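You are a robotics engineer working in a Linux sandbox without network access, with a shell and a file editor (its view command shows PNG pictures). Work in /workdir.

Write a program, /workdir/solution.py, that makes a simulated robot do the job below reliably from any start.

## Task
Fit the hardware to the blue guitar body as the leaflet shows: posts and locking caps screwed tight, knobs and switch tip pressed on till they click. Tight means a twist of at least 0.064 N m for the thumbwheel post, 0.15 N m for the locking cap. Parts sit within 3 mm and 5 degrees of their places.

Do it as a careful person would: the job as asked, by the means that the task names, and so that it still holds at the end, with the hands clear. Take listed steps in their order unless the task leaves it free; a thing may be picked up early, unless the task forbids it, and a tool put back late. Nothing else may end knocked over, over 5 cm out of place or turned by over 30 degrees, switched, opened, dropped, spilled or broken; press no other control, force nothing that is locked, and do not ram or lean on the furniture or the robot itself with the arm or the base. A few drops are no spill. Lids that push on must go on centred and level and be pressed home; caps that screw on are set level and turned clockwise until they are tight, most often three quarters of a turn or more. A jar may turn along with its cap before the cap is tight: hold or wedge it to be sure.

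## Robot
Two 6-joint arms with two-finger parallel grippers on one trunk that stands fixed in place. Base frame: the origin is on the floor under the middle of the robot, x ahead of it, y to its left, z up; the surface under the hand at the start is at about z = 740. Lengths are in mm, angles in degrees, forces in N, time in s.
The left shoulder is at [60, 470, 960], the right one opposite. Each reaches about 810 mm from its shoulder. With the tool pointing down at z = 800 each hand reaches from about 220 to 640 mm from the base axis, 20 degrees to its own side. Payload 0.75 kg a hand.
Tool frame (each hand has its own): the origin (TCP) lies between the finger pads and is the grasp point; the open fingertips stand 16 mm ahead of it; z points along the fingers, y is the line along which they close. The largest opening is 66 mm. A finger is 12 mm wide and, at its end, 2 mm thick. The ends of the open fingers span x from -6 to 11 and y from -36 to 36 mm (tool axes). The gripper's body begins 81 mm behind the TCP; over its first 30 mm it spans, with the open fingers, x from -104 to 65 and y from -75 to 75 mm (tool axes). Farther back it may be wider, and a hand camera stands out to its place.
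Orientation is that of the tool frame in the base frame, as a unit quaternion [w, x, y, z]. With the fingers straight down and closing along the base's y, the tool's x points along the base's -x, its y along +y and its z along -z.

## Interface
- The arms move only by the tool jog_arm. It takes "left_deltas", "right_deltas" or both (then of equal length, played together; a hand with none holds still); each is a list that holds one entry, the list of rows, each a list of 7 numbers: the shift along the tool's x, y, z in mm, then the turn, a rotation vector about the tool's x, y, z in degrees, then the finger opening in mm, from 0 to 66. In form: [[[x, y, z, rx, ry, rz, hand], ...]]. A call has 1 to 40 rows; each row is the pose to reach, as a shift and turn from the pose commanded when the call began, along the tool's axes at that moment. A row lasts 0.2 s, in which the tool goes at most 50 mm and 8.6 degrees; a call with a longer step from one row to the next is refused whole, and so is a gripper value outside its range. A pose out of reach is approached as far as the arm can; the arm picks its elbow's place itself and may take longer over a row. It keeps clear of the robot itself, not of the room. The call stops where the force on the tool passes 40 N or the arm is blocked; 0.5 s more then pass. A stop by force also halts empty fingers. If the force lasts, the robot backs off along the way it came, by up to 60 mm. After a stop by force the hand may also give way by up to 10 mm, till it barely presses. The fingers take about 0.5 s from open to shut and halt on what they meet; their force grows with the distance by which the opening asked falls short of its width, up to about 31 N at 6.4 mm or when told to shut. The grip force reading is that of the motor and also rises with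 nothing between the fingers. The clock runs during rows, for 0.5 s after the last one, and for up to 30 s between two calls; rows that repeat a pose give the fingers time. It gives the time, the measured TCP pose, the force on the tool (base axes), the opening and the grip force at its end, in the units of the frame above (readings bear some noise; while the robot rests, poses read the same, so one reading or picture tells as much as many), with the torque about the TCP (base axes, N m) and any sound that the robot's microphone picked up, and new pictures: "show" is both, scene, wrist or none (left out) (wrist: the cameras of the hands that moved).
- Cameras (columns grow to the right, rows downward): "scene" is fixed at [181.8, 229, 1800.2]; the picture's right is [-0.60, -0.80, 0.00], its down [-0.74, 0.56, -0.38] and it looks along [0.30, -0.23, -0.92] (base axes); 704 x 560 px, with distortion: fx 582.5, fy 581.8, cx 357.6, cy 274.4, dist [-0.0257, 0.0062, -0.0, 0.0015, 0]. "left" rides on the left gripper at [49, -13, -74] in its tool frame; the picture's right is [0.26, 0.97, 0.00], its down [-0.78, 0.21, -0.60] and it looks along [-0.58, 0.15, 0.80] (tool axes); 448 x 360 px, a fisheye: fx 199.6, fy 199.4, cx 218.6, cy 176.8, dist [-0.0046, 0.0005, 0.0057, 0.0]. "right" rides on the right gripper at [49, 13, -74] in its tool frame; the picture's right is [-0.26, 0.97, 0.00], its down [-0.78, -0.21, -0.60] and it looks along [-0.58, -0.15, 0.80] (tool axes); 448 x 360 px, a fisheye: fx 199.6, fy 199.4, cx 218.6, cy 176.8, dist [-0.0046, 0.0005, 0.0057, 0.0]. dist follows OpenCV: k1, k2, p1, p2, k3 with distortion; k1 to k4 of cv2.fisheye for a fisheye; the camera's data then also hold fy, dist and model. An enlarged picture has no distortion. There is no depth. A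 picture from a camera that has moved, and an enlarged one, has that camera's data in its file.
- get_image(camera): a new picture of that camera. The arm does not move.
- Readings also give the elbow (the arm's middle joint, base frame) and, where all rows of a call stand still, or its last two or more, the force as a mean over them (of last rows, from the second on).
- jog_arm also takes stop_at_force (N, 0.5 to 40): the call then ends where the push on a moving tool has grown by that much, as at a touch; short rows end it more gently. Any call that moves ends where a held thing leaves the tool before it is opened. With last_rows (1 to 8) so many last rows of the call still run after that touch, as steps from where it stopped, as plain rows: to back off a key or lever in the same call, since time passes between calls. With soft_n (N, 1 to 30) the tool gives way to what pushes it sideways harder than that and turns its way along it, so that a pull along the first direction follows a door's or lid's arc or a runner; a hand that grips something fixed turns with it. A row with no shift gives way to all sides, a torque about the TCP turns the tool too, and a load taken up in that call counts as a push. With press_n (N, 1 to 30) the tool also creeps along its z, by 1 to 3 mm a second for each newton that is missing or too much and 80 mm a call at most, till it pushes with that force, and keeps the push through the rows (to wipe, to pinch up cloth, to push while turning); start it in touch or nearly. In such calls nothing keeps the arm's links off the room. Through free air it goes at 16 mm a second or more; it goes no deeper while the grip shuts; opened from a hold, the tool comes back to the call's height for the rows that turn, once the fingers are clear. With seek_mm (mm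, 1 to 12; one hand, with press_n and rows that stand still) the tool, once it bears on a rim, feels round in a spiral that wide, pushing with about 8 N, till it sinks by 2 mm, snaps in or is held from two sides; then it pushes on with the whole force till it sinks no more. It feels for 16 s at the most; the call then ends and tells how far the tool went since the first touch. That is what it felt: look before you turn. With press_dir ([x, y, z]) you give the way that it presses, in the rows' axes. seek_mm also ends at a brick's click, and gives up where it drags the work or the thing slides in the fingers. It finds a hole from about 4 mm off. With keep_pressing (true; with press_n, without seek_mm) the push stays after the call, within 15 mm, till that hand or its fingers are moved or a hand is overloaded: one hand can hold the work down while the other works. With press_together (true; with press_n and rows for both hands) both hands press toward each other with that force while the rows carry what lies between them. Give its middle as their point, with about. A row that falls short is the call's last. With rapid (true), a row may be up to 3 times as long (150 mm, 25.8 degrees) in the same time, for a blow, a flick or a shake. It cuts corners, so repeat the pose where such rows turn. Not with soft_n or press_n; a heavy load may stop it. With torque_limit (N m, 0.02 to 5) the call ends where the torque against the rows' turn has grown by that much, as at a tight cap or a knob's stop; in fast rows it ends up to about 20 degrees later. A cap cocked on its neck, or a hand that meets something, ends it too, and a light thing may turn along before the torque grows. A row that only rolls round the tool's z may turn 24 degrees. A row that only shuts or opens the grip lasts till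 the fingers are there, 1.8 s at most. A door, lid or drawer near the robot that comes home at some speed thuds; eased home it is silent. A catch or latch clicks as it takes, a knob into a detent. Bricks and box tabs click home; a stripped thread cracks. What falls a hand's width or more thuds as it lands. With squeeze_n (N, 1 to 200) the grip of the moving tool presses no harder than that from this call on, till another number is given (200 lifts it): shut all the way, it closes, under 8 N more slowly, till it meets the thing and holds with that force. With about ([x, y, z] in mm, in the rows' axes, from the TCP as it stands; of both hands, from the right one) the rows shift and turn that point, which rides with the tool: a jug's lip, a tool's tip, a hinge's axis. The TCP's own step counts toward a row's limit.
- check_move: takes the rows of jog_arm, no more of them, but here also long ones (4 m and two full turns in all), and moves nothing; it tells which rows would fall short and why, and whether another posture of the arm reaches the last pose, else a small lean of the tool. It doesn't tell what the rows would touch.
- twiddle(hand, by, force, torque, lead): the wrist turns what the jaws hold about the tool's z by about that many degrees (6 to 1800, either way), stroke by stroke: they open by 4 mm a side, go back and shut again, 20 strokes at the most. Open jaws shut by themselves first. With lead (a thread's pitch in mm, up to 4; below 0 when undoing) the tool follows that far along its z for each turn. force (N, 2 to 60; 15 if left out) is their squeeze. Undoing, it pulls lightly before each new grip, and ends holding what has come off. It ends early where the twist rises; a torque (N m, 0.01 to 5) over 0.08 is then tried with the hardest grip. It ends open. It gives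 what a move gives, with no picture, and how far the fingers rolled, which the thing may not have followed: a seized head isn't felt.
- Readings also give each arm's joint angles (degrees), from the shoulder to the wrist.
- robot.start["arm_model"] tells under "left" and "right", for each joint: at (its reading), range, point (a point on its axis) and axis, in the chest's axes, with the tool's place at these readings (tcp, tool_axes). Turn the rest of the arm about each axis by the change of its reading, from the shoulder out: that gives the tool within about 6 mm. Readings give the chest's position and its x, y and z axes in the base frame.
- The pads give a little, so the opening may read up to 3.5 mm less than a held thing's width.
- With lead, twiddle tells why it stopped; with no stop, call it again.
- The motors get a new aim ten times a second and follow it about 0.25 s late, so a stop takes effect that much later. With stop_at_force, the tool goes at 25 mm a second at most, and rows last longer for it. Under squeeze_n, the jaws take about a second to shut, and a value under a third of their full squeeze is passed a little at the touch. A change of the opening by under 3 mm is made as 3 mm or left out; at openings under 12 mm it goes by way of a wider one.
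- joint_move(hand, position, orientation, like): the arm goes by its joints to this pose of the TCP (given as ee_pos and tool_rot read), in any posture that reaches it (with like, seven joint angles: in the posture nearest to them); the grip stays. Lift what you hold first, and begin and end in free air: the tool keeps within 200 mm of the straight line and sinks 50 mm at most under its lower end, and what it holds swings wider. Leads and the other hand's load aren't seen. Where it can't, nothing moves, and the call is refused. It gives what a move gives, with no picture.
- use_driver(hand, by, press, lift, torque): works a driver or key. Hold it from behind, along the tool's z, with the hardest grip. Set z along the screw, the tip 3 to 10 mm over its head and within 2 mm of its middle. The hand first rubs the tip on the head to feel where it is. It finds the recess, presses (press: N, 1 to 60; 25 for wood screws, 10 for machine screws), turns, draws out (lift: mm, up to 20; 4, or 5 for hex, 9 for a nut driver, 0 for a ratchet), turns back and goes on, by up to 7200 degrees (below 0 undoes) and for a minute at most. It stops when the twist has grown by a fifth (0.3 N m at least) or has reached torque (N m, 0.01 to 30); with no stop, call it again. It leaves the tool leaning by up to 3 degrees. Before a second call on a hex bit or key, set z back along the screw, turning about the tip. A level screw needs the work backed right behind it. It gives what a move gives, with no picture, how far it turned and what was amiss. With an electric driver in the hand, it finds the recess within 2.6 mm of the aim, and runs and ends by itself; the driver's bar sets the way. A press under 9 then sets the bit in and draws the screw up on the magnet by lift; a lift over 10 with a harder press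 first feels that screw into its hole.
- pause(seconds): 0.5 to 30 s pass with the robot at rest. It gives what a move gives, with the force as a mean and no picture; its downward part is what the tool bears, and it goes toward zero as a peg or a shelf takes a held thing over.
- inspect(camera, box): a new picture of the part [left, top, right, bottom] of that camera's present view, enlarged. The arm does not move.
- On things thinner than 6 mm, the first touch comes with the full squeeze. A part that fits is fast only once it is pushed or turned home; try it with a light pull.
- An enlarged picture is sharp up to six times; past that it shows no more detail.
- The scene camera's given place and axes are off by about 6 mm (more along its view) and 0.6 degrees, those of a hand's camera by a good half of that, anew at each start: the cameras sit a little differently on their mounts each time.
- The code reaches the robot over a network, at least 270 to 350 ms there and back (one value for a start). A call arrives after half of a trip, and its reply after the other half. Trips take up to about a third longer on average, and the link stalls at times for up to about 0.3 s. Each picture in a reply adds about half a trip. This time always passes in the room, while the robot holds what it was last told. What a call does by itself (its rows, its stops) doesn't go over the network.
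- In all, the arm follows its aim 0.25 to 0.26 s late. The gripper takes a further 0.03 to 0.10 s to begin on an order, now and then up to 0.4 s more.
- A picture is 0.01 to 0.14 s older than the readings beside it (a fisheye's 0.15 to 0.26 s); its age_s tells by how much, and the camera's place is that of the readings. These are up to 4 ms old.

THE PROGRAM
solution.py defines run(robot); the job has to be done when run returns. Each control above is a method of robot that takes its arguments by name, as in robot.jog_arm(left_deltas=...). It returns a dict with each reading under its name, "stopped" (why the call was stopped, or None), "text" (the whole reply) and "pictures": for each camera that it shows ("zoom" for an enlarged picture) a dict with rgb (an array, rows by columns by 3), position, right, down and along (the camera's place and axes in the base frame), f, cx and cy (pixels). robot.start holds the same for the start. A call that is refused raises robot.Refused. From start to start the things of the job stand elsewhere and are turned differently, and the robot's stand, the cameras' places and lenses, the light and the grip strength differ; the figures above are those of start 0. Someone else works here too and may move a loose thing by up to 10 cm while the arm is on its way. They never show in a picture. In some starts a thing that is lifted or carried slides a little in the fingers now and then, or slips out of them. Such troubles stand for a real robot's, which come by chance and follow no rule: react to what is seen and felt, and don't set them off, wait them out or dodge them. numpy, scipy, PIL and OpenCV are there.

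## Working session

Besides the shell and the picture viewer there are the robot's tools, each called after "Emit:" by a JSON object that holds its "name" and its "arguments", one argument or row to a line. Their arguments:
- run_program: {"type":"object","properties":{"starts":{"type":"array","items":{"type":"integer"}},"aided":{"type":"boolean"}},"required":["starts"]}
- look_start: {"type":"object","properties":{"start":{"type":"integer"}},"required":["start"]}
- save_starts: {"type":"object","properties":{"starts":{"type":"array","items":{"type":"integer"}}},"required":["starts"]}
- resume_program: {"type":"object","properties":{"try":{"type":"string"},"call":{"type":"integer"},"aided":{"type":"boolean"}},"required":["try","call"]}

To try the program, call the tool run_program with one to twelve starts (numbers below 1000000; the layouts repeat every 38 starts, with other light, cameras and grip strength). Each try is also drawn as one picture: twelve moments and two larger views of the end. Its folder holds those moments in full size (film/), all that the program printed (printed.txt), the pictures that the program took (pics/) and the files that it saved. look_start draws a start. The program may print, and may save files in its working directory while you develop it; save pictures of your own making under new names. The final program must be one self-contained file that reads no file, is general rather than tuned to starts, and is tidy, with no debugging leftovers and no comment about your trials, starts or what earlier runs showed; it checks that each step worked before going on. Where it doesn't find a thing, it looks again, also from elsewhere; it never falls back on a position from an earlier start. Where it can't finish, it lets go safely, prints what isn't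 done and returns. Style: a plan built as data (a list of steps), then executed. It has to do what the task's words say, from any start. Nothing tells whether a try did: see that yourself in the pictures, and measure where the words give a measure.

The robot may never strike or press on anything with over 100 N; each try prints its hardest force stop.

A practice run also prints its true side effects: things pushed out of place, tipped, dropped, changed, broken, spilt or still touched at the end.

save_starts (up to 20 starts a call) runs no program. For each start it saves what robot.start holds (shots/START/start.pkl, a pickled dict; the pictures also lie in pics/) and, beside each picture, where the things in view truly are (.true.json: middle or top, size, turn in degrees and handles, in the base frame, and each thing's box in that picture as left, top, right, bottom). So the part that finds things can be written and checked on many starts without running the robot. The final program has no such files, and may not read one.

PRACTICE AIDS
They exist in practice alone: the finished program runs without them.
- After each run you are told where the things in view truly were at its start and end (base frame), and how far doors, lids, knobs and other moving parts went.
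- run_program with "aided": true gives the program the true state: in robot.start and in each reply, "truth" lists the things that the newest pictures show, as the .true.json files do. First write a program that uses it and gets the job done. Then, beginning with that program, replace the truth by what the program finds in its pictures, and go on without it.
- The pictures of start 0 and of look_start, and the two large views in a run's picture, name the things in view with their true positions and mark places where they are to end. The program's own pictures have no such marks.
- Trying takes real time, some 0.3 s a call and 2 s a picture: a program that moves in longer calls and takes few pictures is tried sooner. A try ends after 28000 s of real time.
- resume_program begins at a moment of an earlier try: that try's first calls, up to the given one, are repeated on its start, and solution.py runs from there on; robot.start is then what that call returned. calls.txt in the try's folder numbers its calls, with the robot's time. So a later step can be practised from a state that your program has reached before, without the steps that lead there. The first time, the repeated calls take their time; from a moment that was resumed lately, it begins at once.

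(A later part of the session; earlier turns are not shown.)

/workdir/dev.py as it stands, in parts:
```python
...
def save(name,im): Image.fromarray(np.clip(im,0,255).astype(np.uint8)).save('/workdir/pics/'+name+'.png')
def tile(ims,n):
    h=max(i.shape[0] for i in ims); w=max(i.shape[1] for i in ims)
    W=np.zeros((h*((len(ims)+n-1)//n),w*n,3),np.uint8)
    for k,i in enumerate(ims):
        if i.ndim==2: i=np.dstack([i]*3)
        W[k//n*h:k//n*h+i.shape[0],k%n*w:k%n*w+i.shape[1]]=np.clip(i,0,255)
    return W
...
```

View /workdir/start0/pics/000_scene.png

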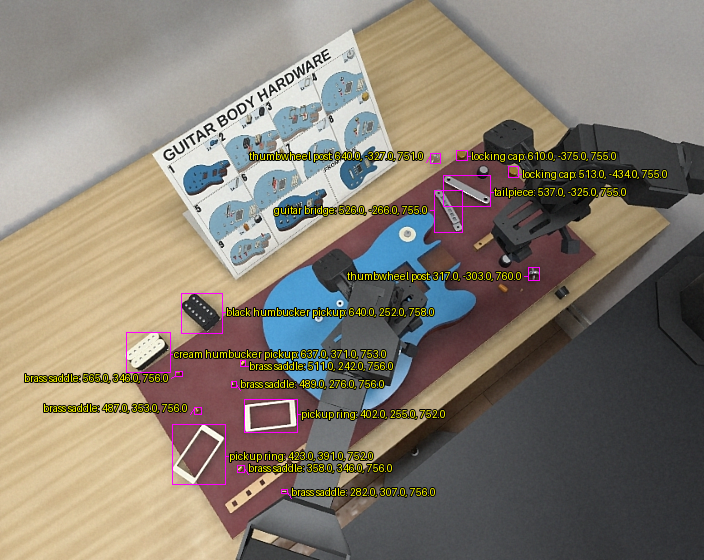

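```bash
cd /workdir && cat dev.py t2.py t3.py exp/e3.py && ls pics && ls runs/005_start0 runs/005_start0/pics | head -150 && cat shots/0/pics/*.true.json | head -60
```

```text
import sys, pickle, json, os, glob
from PIL import Image
exec(open('/workdir/src/kin.py').read()); exec(open('/workdir/src/cam0.py').read())
np.set_printoptions(precision=2,suppress=True,linewidth=200)
def loadview(path):
    p=json.load(open(path+'.json')); p['rgb']=np.array(Image.open(path+'.png').convert('RGB')); return View(p)
def save(name,im): Image.fromarray(np.clip(im,0,255).astype(np.uint8)).save('/workdir/pics/'+name+'.png')
def tile(ims,n):
    h=max(i.shape[0] for i in ims); w=max(i.shape[1] for i in ims)
    W=np.zeros((h*((len(ims)+n-1)//n),w*n,3),np.uint8)
    for k,i in enumerate(ims):
        if i.ndim==2: i=np.dstack([i]*3)
        W[k//n*h:k//n*h+i.shape[0],k%n*w:k%n*w+i.shape[1]]=np.clip(i,0,255)
    return W
def ortho(v,z,x0,x1,y0,y1,s,T=None):
    X,Y=np.meshgrid(np.arange(x1,x0,-s),np.arange(y1,y0,-s),indexing='ij')
    uv=v.project(np.stack([X,Y,np.full_like(X,z,float)],-1),T).astype(np.float32)
    return cv2.remap(v.rgb,uv[...,0],uv[...,1],cv2.INTER_LINEAR)
def jac(h,q):
    T=fk(h,q); J=np.zeros((6,6))
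    for k in range(6):
        d=np.zeros(6); d[k]=1e-3; U=fk(h,q+d); J[:,k]=np.r_[U[:3,3]-T[:3,3],logr(U[:3,:3]@T[:3,:3].T)]/1e-3
    return J
def fineq(r,h):
    q=read_q(r,h); T=fk(h,q); M=read_pose(r,h); J=jac(h,q)
    A=np.vstack([J[:3]/.06,J[3:]/.05,np.eye(6)/.035]); b=np.r_[(M[:3,3]-T[:3,3])/.06,logr(M[:3,:3]@T[:3,:3].T)/.05,np.zeros(6)]
    return q+np.linalg.lstsq(A,b,rcond=None)[0]
from dev import *
from scipy import ndimage as ndi
o=np.load('outline0.npy'); o=ndi.gaussian_filter1d(o,6,axis=0,mode='wrap')[::12]
def loop(p,z): 
    t=np.roll(p,-1,0)-np.roll(p,1,0); t/=np.linalg.norm(t,axis=1)[:,None]
    return np.c_[p,np.full(len(p),z)],np.c_[t,np.zeros(len(p))]
def rect(c,a,b,z):
    P=[];Tn=[]
    for sx in(-1,1):
        for t in np.linspace(-b+2,b-2,12): P.append([c[0]+sx*a,c[1]+t,z]);Tn.append([0,1,0])
        for t in np.linspace(-a+2,a-2,22): P.append([c[0]+t,c[1]+sx*b,z]);Tn.append([1,0,0])
    return np.array(P),np.array(Tn,float)
parts=[loop(o,793),rect([443.2,-5],35.5,19.5,793),rect([443.2,-92.8],35.5,19.5,793)]
GP=np.vstack([p[0] for p in parts]); GT=np.vstack([p[1] for p in parts])
def fit(v,T,P,Tn,sigs=(10,8,6,4,3,2,1.5,1,1,.8),draw=False):
    img=cv2.GaussianBlur(v.rgb.astype(np.float32),(0,0),.6); H,W=img.shape[:2]
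    dark=cv2.dilate((v.rgb.max(2)<55).astype(np.uint8),np.ones((3,3)))
    for sg in sigs:
        u=v.project(P,T); t=v.project(P+Tn*.5,T)-u; t/=np.linalg.norm(t,axis=1)[:,None]; n=np.c_[-t[:,1],t[:,0]]
        ok=(u[:,0]>3)&(u[:,0]<W-4)&(u[:,1]>3)&(u[:,1]<H-4)&(np.linalg.norm(u-v.c,axis=1)<210)
        ts=np.arange(-3*sg-1,3*sg+1.01,.5)
        q=(u[:,None]+ts[None,:,None]*n[:,None]).astype(np.float32)
        pr=cv2.remap(img,q[...,0],q[...,1],cv2.INTER_LINEAR)
        e=np.abs(pr[:,2:,2]-pr[:,:-2,2]); tt=ts[1:-1]
        hi=np.maximum(np.roll(pr[...,2],3,1),np.roll(pr[...,2],-3,1))[:,1:-1]
        lo=np.minimum(np.roll(pr.max(2),4,1),np.roll(pr.max(2),-4,1))[:,1:-1]
        e=e*(hi>150)*(lo>45)
        w=np.minimum(e/25,1.5)**3*np.exp(-tt**2/2/sg**2)
        S=w.sum(1); r=(w*tt).sum(1)/(S+1e-9); c=S/(S+.7)*ok
        J=np.zeros((len(P),6))
        for k in range(6):
            d=np.zeros(6); d[k]=.01
            J[:,k]=((v.project(P,T@pose(rotv(d[3:]),d[:3]))-u)*n).sum(1)/.01
        x=np.zeros(6)
        for _ in range(4):
            ww=c/(1+((r-J@x)/(sg*.6))**2)
            x=np.linalg.solve(J.T@(J*ww[:,None])+np.eye(6)*sg*.3,J.T@(ww*r))
        T=T@pose(rotv(x[3:]),x[:3]*1)
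    return T,ww.sum()/max(1,ok.sum()),ww.sum(),u[ok]
if __name__=='__main__':
    res=[];ims=[]
    for i,off in enumerate([(0,0,0),(50,0,0),(50,-100,0)]):
        log=pickle.load(open(f'runs/004_start{i}/log.pkl','rb'))
        last={}
        for nme,k,r,t,cmd,tag in log:
            if not tag: continue
            h=list(r['pictures'])[0]; v=View(r['pictures'][h])
            best=None
            rng=np.random.default_rng(0)
            inits=[v.T]+([v.T@last[h]] if h in last else [])+[v.T@pose(rotv(rng.normal(0,2.5,3)),rng.normal(0,3,3)) for _ in range(4)]
            for T0 in inits:
                o_=fit(v,T0,GP+off,GT,sigs=(10,10,8,8,6,6,4,4,3,3,2,2,1.5,1.5,1,1,1,.8,.8,.8))
                if best is None or o_[2]>best[2]: best=o_
            T=best[0]; last[h]=inv(v.T)@T
            M=read_pose(r,h); Tt=T@inv(v.T)@M
            print(i,h,read_q(r,h),'dp',Tt[:3,3]-M[:3,3],'dr',logr(Tt[:3,:3]@M[:3,:3].T),'dq',ik(h,Tt)-ik(h,M) if ik(h,Tt) is not None else None,round(best[1],2))
            res.append((i,h,M,Tt,best[1],cmd[h],v.T,T))
            im=v.rgb.copy()
            for a in best[3]: im[int(round(a[1])),int(round(a[0]))]=(255,255,0)
            ims.append(im)
    pickle.dump(res,open('cal.pkl','wb')); save('o',tile(ims[::11],3))
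from t2 import *
from scipy.optimize import least_squares
res=pickle.load(open('cal.pkl','rb'))
offs=np.array([(0,0,0),(50,0,0),(50,-100,0)])
def grav(h,q):
    s=SIDE[h]; R=rz(s*q[0])@ry(q[1]); S=shoulder(h); e=S+R@[59.55,0,300]; ay=R[:,1]; R=R@ry(q[2]); w=e+R@[0,0,300]; az_=R[:,2]
    R2=R@rz(s*q[3]); T=fk(h,q); g=np.array([0,0,-9.81e-3])
    hand=T[:3,3]-110*T[:3,2]-15*T[:3,0]
    m=[(1.0,(S+e)/2+ .15*(e-S)),(1.0,(e+w)/2),(0.9,hand)]
    def tq(o,a,ms): return sum(a@np.cross(p-o,mm*g) for mm,p in ms)
    return np.array([0,tq(S,ay,m),tq(e,ay,m[1:]),tq(w,s*az_,m[2:]),tq(w,R2[:,1],m[2:]),tq(w,s*T[:3,2],m[2:])])
data=[]
for i in range(3):
    log=pickle.load(open(f'runs/004_start{i}/log.pkl','rb'))
    X={h:inv(fk(h,np.array(log[0][2]['arm_model'][h]['at'])[[0,1,3,4,5,6]]))@View(log[0][2]['pictures'][h]).T for h in SIDE}
    X={h:[] for h in SIDE}
    for nme,k,r,t,cmd,tag in log:
        if tag:
            h=list(r['pictures'])[0]; X[h].append(inv(read_pose(r,h))@View(r['pictures'][h]).T)
    for h in X:
        A=np.array(X[h]); print(i,h,A[:,:3,3].mean(0),A[:,:3,3].std(0)); X[h]=pose(Rot.from_matrix(A[:,:3,:3]).mean().as_matrix(),A[:,:3,3].mean(0))
    prev={}
    for nme,k,r,t,cmd,tag in log:
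        if tag:
            h=list(r['pictures'])[0]; v=View(r['pictures'][h]); q=ik(h,v.T@inv(X[h]))
            data.append(dict(i=i,h=h,v=v,q=q,X=X[h],g=grav(h,q),lag=ik(h,cmd[h])-q,dq=q-prev[h]))
        prev={h:read_q(r,h) for h in SIDE}
for d,r in zip(data,res): d['T']=r[7]; d['s']=r[4]
def model(d,x,mode):
    a=x[4:].reshape(2,-1)[int(d['h']=='right')]
    q=d['q']+a[:6]+a[12:18]*d['g']+a[18:24]*np.clip(d['dq']/1,-1,1)
    T=fk(d['h'],q)@pose(rotv(a[9:12]),a[6:9])@d['X']
    return inv(pose(rz(x[3]),x[:3]))@T
def solve(D,mode,x0=None):
    sd=np.r_[[10,10,10,.3],np.tile(np.r_[[3]*6,[3]*3,[.4]*3,np.array([1e-3,.2,.2,1,1,1])*(1 if mode>0 else 1e-3),[.3 if mode>1 else 1e-4]*6],2)]
    def f(x):
        out=[]
        for d in D:
            T=model(d,x,mode); c=[0,0,130,1]
            out.append(np.r_[(T@c-d['T']@c)[:3]/.5,logr(T[:3,:3]@d['T'][:3,:3].T)/.15])
        return np.r_[np.concatenate(out),x/sd]
    s=least_squares(f,np.zeros(len(sd)) if x0 is None else x0,loss='soft_l1',x_scale=sd,max_nfev=15)
    return s.x,f(s.x)[:6*len(D)].reshape(-1,6)*[.5,.5,.5,.15,.15,.15]
for i in range(3):
    D=[d for d in data if d['i']==i]
    x=None
    for it in range(2):
        x,r=solve([d for d in D if d['s']>.5 or it],1,x)
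        for d in D:
            o=fit(d['v'],model(d,x,1),GP+offs[i],GT,sigs=(4,3,2,2,1.5,1.5,1,1,1,.8,.8,.8)); d['T']=o[0]; d['s']=o[1]
    for mode in range(3):
        x_,r=solve(D,mode,None); print(i,'mode',mode,'rms',np.sqrt((r**2).mean(0)),'guitar',x_[:4])
        if mode>0:
            for a in x_[4:].reshape(2,-1): print('    ',a[:6],a[6:12],a[12:18],a[18:] if mode>1 else '')
pickle.dump([{k:v for k,v in d.items()} for d in data],open('cal2.pkl','wb'))
DQ={'left':np.array([-1.62,-0.05,-0.4,3.63,0.5,-0.4]),'right':np.array([0.12,0.31,-1.19,0.06,-1.1,2.28])}
def run(robot):
    g=Rig(robot)
    try: main(g)
    finally: g.dump()
def main(g):
    def look(h,name,P,yaw,lean,z=(5,),d=42,hop=True):
        P=np.array(P,float)
        T=tool(P,az(h,P)+yaw,lean); T[:3,3]-=T[:3,:3]@[0,0,d]
        T[2,3]=max(T[2,3],P[2]+22)
        q=ik(h,T)
        if q is None: print('no',name,yaw,lean); return
        Tc=fk(h,q-DQ[h])
        if hop:
            a=g.cmd[h].copy(); a[2,3]=max(a[2,3],870); b=Tc.copy(); b[2,3]=max(b[2,3],870)
            if ik(h,a) is None or ik(h,b) is None: print('nohop',name); return
            c=g.cmd[h]; p=g.path(h,a)[:-1]; g.cmd[h]=a; p+=g.path(h,b)[:-1]; g.cmd[h]=b; p+=g.path(h,Tc); g.cmd[h]=c
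        else: p=g.path(h,Tc)
        g.tag=name; g.rows({h:p+[p[-1]]},show='wrist')
        M=read_pose(g.r,h); Tt=fk(h,ik(h,M)+DQ[h])
        Pr=(M@inv(Tt)@np.r_[P,1])[:3]
        for zz in z: r=g.zoom(h,Pr,zz)
        g.tag=None
        return r
    L,R='left','right'
    g.go(right=tool([330,-450,1000],0))
    r=look(L,'saddle',[489,276,756],0,-20,(6,3)); print(r['text'],{k:v for k,v in r['pictures']['zoom'].items() if k!='rgb'})
    look(L,'saddle',[489,276,756],-7,40,(6,))
    look(L,'saddle',[489,276,756],83,30,(6,))
    look(L,'ring',[402,255,752],0,-15,(1.6,),60)
    look(L,'ring',[402,255,752],0,30,(1.6,4),60)
    look(L,'black',[640,252,760],0,35,(2,),60)
    look(L,'cream',[637,371,755],0,30,(2,),60)
    look(L,'stud',[403,85,803],0,40,(5,))
    look(L,'stud',[403,85,803],0,-15,(5,))
    look(L,'bush',[402,38,795],0,-15,(6,))
    look(L,'bush',[402,38,795],0,35,(6,))
    look(L,'pot',[354,121,803],0,40,(5,))
    look(L,'pot',[354,121,803],0,-15,(5,))
    g.go(left=tool([400,200,950],0)); g.go(left=tool([330,450,1000],0))
    look(R,'bridge',[526,-266,755],0,-10,(1.6,4),50)
    look(R,'bridge',[526,-266,755],50,30,(1.6,4),50)
    look(R,'tail',[537,-325,755],0,-10,(1.6,),50)
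    look(R,'tail',[537,-325,755],80,30,(1.6,4),50)
    look(R,'post',[317,-303,760],0,-20,(4,))
    look(R,'post',[317,-303,760],40,20,(4,))
    look(R,'cap',[513,-434,755],0,35,(4,))
    look(R,'knob',[376,-280,758],0,35,(4,))
    look(R,'tip',[335,-238,754],0,-15,(5,))
    look(R,'tip',[335,-238,754],-60,35,(5,))
    look(R,'tip',[335,-238,754],120,25,(5,))
    look(R,'knobside',[260,-325,750],110,30,(4,))
    look(R,'knobside',[260,-325,750],-70,30,(4,))
    look(R,'holder',[445,-280,757],0,20,(1.8,5))
    look(R,'switch',[523,-149,805],0,40,(4,))
    for w in (66,20,0):
        g.grip[R]=w; g.tag='fingers%d'%w
        g.go(right=tool([400,-350,900],0),show='wrist'); g.call('inspect',camera=R,box=[112,60,336,240])
    g.call('inspect',camera=R,box=[180,95,255,155])
    look(R,'peg',[311,-262,754],0,35,(5,))
main0=main
def main(g):
    if g.robot.start['left_ee_pos'][0]>340: return main0(g)
    S=np.array(g.robot.start['pictures']['scene']['position'])
    P=np.array([430,300,930.]); d=P-S; a=np.degrees(np.arctan2(d[1],d[0]))
    for yaw in (a+90,a,a+180):
        for w in (66,10):
            g.grip['left']=w; g.tag='grip'
            # tool z tipped so that the camera sees it square on
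            e=np.degrees(np.arctan2(-d[2],np.hypot(d[0],d[1])))
            T=tool(P,yaw); T[:3,:3]=rotv(e*unit(np.cross([0,0,1],d))*1)@T[:3,:3]
            g.go(left=T); g.call('pause',seconds=.5)
            g.zoom('scene',(T@[0,0,-90,1])[:3],1.7)
            g.zoom('scene',(T@[0,0,-15,1])[:3],5)
a.png
b.png
c.png
d.png
m0.png
m1.png
o.png
runs/005_start0:
calls.txt
film
film.png
log.pkl
pics
printed.txt
solution.py

runs/005_start0/pics:
000_left.json
000_left.png
000_right.json
000_right.png
000_scene.json
000_scene.png
002_left.json
002_left.png
004_zoom.json
004_zoom.png
005_zoom.json
005_zoom.png
006_left.json
006_left.png
008_zoom.json
008_zoom.png
009_left.json
009_left.png
011_zoom.json
011_zoom.png
012_left.json
012_left.png
014_zoom.json
014_zoom.png
015_left.json
015_left.png
016_zoom.json
016_zoom.png
018_zoom.json
018_zoom.png
019_left.json
019_left.png
020_zoom.json
020_zoom.png
022_left.json
022_left.png
023_zoom.json
023_zoom.png
024_left.json
024_left.png
026_zoom.json
026_zoom.png
027_left.json
027_left.png
028_zoom.json
028_zoom.png
029_left.json
029_left.png
031_zoom.json
031_zoom.png
032_left.json
032_left.png
033_zoom.json
033_zoom.png
034_left.json
034_left.png
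036_zoom.json
036_zoom.png
040_right.json
040_right.png
041_zoom.json
041_zoom.png
042_zoom.json
042_zoom.png
043_right.json
043_right.png
045_zoom.json
045_zoom.png
046_zoom.json
046_zoom.png
047_right.json
047_right.png
049_zoom.json
049_zoom.png
050_right.json
050_right.png
052_zoom.json
052_zoom.png
053_zoom.json
053_zoom.png
054_right.json
054_right.png
056_zoom.json
056_zoom.png
057_right.json
057_right.png
058_zoom.json
058_zoom.png
062_right.json
062_right.png
063_zoom.json
063_zoom.png
069_right.json
069_right.png
070_zoom.json
070_zoom.png
073_right.json
073_right.png
074_zoom.json
074_zoom.png
075_right.json
075_right.png
077_zoom.json
077_zoom.png
078_right.json
078_right.png
080_zoom.json
080_zoom.png
081_right.json
081_right.png
082_zoom.json
082_zoom.png
083_right.json
083_right.png
085_zoom.json
085_zoom.png
086_right.json
086_right.png
087_zoom.json
087_zoom.png
088_zoom.json
088_zoom.png
089_right.json
089_right.png
090_zoom.json
090_zoom.png
092_right.json
092_right.png
093_zoom.json
093_zoom.png
094_right.json
094_right.png
095_zoom.json
095_zoom.png
096_right.json
096_right.png
097_zoom.json
097_zoom.png
098_zoom.json
098_zoom.png
{"time_s": 0.0, "things": [{"name": "black humbucker pickup", "centre": [640.0, 252.0, 758.0], "size": [38.0, 70.0, 27.0], "yaw": -79.0, "tilt": 8, "foot_top_z": [740.0, 777.0], "box": [250, 229, 273, 255]}, {"name": "pickup ring", "centre": [423.0, 391.0, 752.0], "size": [47.0, 90.0, 7.0], "yaw": 22.0, "tilt": 0, "foot_top_z": [749.0, 756.0], "box": [337, 171, 372, 193]}, {"name": "cream humbucker pickup", "centre": [637.0, 371.0, 753.0], "size": [38.0, 70.0, 27.0], "yaw": 5.0, "tilt": 0, "foot_top_z": [740.0, 767.0], "box": [285, 238, 294, 254]}, {"name": "pickup ring", "centre": [402.0, 255.0, 752.0], "size": [47.0, 90.0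, 7.0], "yaw": 150.0, "tilt": 0, "foot_top_z": [749.0, 756.0], "box": [288, 130, 331, 171]}, {"name": "guitar bridge", "centre": [526.0, -266.0, 755.0], "size": [16.0, 102.0, 12.0], "yaw": 77.0, "tilt": 0, "foot_top_z": [749.0, 761.0], "box": [48, 130, 55, 137]}, {"name": "brass saddle", "centre": [282.0, 307.0, 756.0], "size": [6.0, 8.0, 14.0], "yaw": 144.0, "tilt": 0, "foot_top_z": [749.0, 763.0], "box": [357, 105, 364, 113]}, {"name": "brass saddle", "centre": [358.0, 346.0, 756.0], "size": [6.0, 8.0, 14.0], "yaw": 12.0, "tilt": 0, "foot_top_z": [749.0, 763.0], "box": [353, 149, 360, 155]}, {"name": "brass saddle", "centre": [487.0, 353.0, 756.0], "size": [6.0, 8.0, 14.0], "yaw": -94.0, "tilt": 0, "foot_top_z": [749.0, 763.0]}, {"name": "brass saddle", "centre": [511.0, 242.0, 756.0], "size": [6.0, 8.0, 14.0], "yaw": -165.0, "tilt": 0, "foot_top_z": [749.0, 763.0]}, {"name": "brass saddle", "centre": [565.0, 346.0, 756.0], "size": [6.0, 8.0, 14.0], "yaw": -38.0, "tilt": 0, "foot_top_z": [749.0, 763.0]}, {"name": "brass saddle", "centre": [489.0, 276.0, 756.0], "size": [6.0, 8.0, 14.0], "yaw": 59.0, "tilt": 0, "foot_top_z": [749.0, 763.0]}, {"name": "tailpiece", "centre": [537.0, -325.0, 755.0], "size": [18.0, 106.0, 13.0], "yaw": -70.0, "tilt": 0, "foot_top_z": [749.0, 762.0]}, {"name": "thumbwheel post", "centre": [640.0, -327.0, 751.0], "size": [22.0, 22.0, 27.0], "yaw": -69.0, "tilt": 90, "foot_top_z": [740.0, 762.0]}, {"name": "locking cap", "centre": [610.0, -375.0, 755.0], "size": [20.0, 20.0, 12.0], "yaw": 99.0, "tilt": 0, "foot_top_z": [749.0, 761.0]}, {"name": "thumbwheel post", "centre": [317.0, -303.0, 760.0], "size": [22.0, 22.0, 27.0], "yaw": 66.0, "tilt": 90, "foot_top_z": [749.0, 771.0], "box": [23, 43, 42, 63]}, {"name": "locking cap", "centre": [513.0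, -434.0, 755.0], "size": [20.0, 20.0, 12.0], "yaw": 47.0, "tilt": 0, "foot_top_z": [749.0, 761.0]}]}{"time_s": 0.0, "things": [{"name": "black humbucker pickup", "centre": [640.0, 252.0, 758.0], "size": [38.0, 70.0, 27.0], "yaw": -79.0, "tilt": 8, "foot_top_z": [740.0, 777.0]}, {"name": "pickup ring", "centre": [423.0, 391.0, 752.0], "size": [47.0, 90.0, 7.0], "yaw": 22.0, "tilt": 0, "foot_top_z": [749.0, 756.0], "box": [401, 66, 427, 105]}, {"name": "cream humbucker pickup", "centre": [637.0, 371.0, 753.0], "size": [38.0, 70.0, 27.0], "yaw": 5.0, "tilt": 0, "foot_top_z": [740.0, 767.0]}, {"name": "pickup ring", "centre": [402.0, 255.0, 752.0], "size": [47.0, 90.0, 7.0], "yaw": 150.0, "tilt": 0, "foot_top_z": [749.0, 756.0], "box": [366, 65, 398, 93]}, {"name": "guitar bridge", "centre": [526.0, -266.0, 755.0], "size": [16.0, 102.0, 12.0], "yaw": 77.0, "tilt": 0, "foot_top_z": [749.0, 761.0], "box": [198, 149, 207, 183]}, {"name": "brass saddle", "centre": [282.0, 307.0, 756.0], "size": [6.0, 8.0, 14.0], "yaw": 144.0, "tilt": 0, "foot_top_z": [749.0, 763.0], "box": [390, 33, 399, 42]}, {"name": "brass saddle", "centre": [358.0, 346.0, 756.0], "size": [6.0, 8.0, 14.0], "yaw": 12.0, "tilt": 0, "foot_top_z": [749.0, 763.0], "box": [401, 62, 408, 70]}, {"name": "brass saddle", "centre": [487.0, 353.0, 756.0], "size": [6.0, 8.0, 14.0], "yaw": -94.0, "tilt": 0, "foot_top_z": [749.0, 763.0]}, {"name": "brass saddle", "centre": [511.0, 242.0, 756.0], "size": [6.0, 8.0, 14.0], "yaw": -165.0, "tilt": 0, "foot_top_z": [749.0, 763.0]}, {"name": "brass saddle", "centre": [565.0, 346.0, 756.0], "size": [6.0, 8.0, 14.0], "yaw": -38.0, "tilt": 0, "foot_top_z": [749.0, 763.0]}, {"name": "brass saddle", "centre": [489.0, 276.0, 756.0], "size": [6.0, 8.0, 14.0], "yaw": 59.0, "tilt": 0, "foot_top_z":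 [749.0, 763.0]}, {"name": "tailpiece", "centre": [537.0, -325.0, 755.0], "size": [18.0, 106.0, 13.0], "yaw": -70.0, "tilt": 0, "foot_top_z": [749.0, 762.0], "box": [168, 161, 198, 191]}, {"name": "thumbwheel post", "centre": [640.0, -327.0, 751.0], "size": [22.0, 22.0, 27.0], "yaw": -69.0, "tilt": 90, "foot_top_z": [740.0, 762.0]}, {"name": "locking cap", "centre": [610.0, -375.0, 755.0], "size": [20.0, 20.0, 12.0], "yaw": 99.0, "tilt": 0, "foot_top_z": [749.0, 761.0]}, {"name": "thumbwheel post", "centre": [317.0, -303.0, 760.0], "size": [22.0, 22.0, 27.0], "yaw": 66.0, "tilt": 90, "foot_top_z": [749.0, 771.0], "box": [149, 91, 161, 104]}, {"name": "locking cap", "centre": [513.0, -434.0, 755.0], "size": [20.0, 20.0, 12.0], "yaw": 47.0, "tilt": 0, "foot_top_z": [749.0, 761.0]}]}{"time_s": 0.0, "things": [{"name": "black humbucker pickup", "centre": [640.0, 252.0, 758.0], "size": [38.0, 70.0, 27.0], "yaw": -79.0, "tilt": 8, "foot_top_z": [740.0, 777.0], "box": [181, 293, 222, 333]}, {"name": "pickup ring", "centre": [423.0, 391.0, 752.0], "size": [47.0, 90.0, 7.0], "yaw": 22.0, "tilt": 0, "foot_top_z": [749.0, 756.0], "box": [172, 424, 225, 484]}, {"name": "cream humbucker pickup", "centre": [637.0, 371.0, 753.0], "size": [38.0, 70.0, 27.0], "yaw": 5.0, "tilt": 0, "foot_top_z": [740.0, 767.0], "box": [126, 332, 170, 372]}, {"name": "pickup ring", "centre": [402.0, 255.0, 752.0], "size": [47.0, 90.0, 7.0], "yaw": 150.0, "tilt": 0, "foot_top_z": [749.0, 756.0], "box": [244, 399, 297, 432]}, {"name": "guitar bridge", "centre": [526.0, -266.0, 755.0], "size": [16.0, 102.0, 12.0], "yaw": 77.0, "tilt": 0, "foot_top_z": [749.0, 761.0], "box": [434, 190, 462, 232]}, {"name": "brass saddle", "centre": [282.0, 307.0, 756.0], "size": [6.0, 8.0, 14.0], "yaw": 144.0, "tilt": 0, "foot_top_z":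 [749.0, 763.0], "box": [281, 489, 287, 493]}, {"name": "brass saddle", "centre": [358.0, 346.0, 756.0], "size": [6.0, 8.0, 14.0], "yaw": 12.0, "tilt": 0, "foot_top_z": [749.0, 763.0], "box": [237, 465, 244, 472]}, {"name": "brass saddle", "centre": [487.0, 353.0, 756.0], "size": [6.0, 8.0, 14.0], "yaw": -94.0, "tilt": 0, "foot_top_z": [749.0, 763.0], "box": [194, 407, 201, 414]}, {"name": "brass saddle", "centre": [511.0, 242.0, 756.0], "size": [6.0, 8.0, 14.0], "yaw": -165.0, "tilt": 0, "foot_top_z": [749.0, 763.0], "box": [240, 360, 245, 366]}, {"name": "brass saddle", "centre": [565.0, 346.0, 756.0], "size": [6.0, 8.0, 14.0], "yaw": -38.0, "tilt": 0, "foot_top_z": [749.0, 763.0], "box": [175, 371, 182, 376]}, {"name": "brass saddle", "centre": [489.0, 276.0, 756.0], "size": [6.0, 8.0, 14.0], "yaw": 59.0, "tilt": 0, "foot_top_z": [749.0, 763.0], "box": [231, 381, 236, 387]}, {"name": "tailpiece", "centre": [537.0, -325.0, 755.0], "size": [18.0, 106.0, 13.0], "yaw": -70.0, "tilt": 0, "foot_top_z": [749.0, 762.0], "box": [443, 175, 490, 206]}, {"name": "thumbwheel post", "centre": [640.0, -327.0, 751.0], "size": [22.0, 22.0, 27.0], "yaw": -69.0, "tilt": 90, "foot_top_z": [740.0, 762.0], "box": [430, 153, 440, 163]}, {"name": "locking cap", "centre": [610.0, -375.0, 755.0], "size": [20.0, 20.0, 12.0], "yaw": 99.0, "tilt": 0, "foot_top_z": [749.0, 761.0], "box": [456, 150, 467, 160]}, {"name": "thumbwheel post", "centre": [317.0, -303.0, 760.0], "size": [22.0, 22.0, 27.0], "yaw": 66.0, "tilt": 90, "foot_top_z": [749.0, 771.0], "box": [528, 267, 539, 280]}, {"name": "locking cap", "centre": [513.0, -434.0, 755.0], "size": [20.0, 20.0, 12.0], "yaw": 47.0, "tilt": 0, "foot_top_z": [749.0, 761.0], "box": [508, 166, 518, 177]}]}
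```

```bash
cd /workdir && cat > v1.py <<'E'
from dev import *
log=pickle.load(open('runs/005_start0/log.pkl','rb'))
ims=[];i=0
for n,k,r,t,cmd,tag in log:
    if n=='inspect':
        im=r['pictures']['zoom']['rgb'].copy(); cv2.putText(im,f'{i} {tag}',(5,20),0,.7,(0,255,0),2); ims.append(im); i+=1
print(len(ims))
for j in range(0,len(ims),12): save('z%d'%(j//12),tile(ims[j:j+12],4))
E
python v1.py; ls runs/002_start0 runs/002_start0/pics runs/003_start0
```

```text
38
runs/002_start0:
calls.txt
film
film.png
leaf_a.png
leaf_all.png
leaf_b.png
leaf_c.png
leaf_d.png
leaf_e.png
leaf_f.png
pics
printed.txt
solution.py
t_a.png
t_b.png
t_c.png
t_d.png
t_e.png

runs/002_start0/pics:
000_left.json
000_left.png
000_right.json
000_right.png
000_scene.json
000_scene.png
001_zoom.json
001_zoom.png
002_zoom.json
002_zoom.png
003_zoom.json
003_zoom.png
004_zoom.json
004_zoom.png
005_zoom.json
005_zoom.png
006_zoom.json
006_zoom.png
007_zoom.json
007_zoom.png
008_zoom.json
008_zoom.png
010_zoom.json
010_zoom.png
011_zoom.json
011_zoom.png
012_zoom.json
012_zoom.png
013_zoom.json
013_zoom.png

runs/003_start0:
calls.txt
film
film.png
log.pkl
pics
printed.txt
solution.py
```

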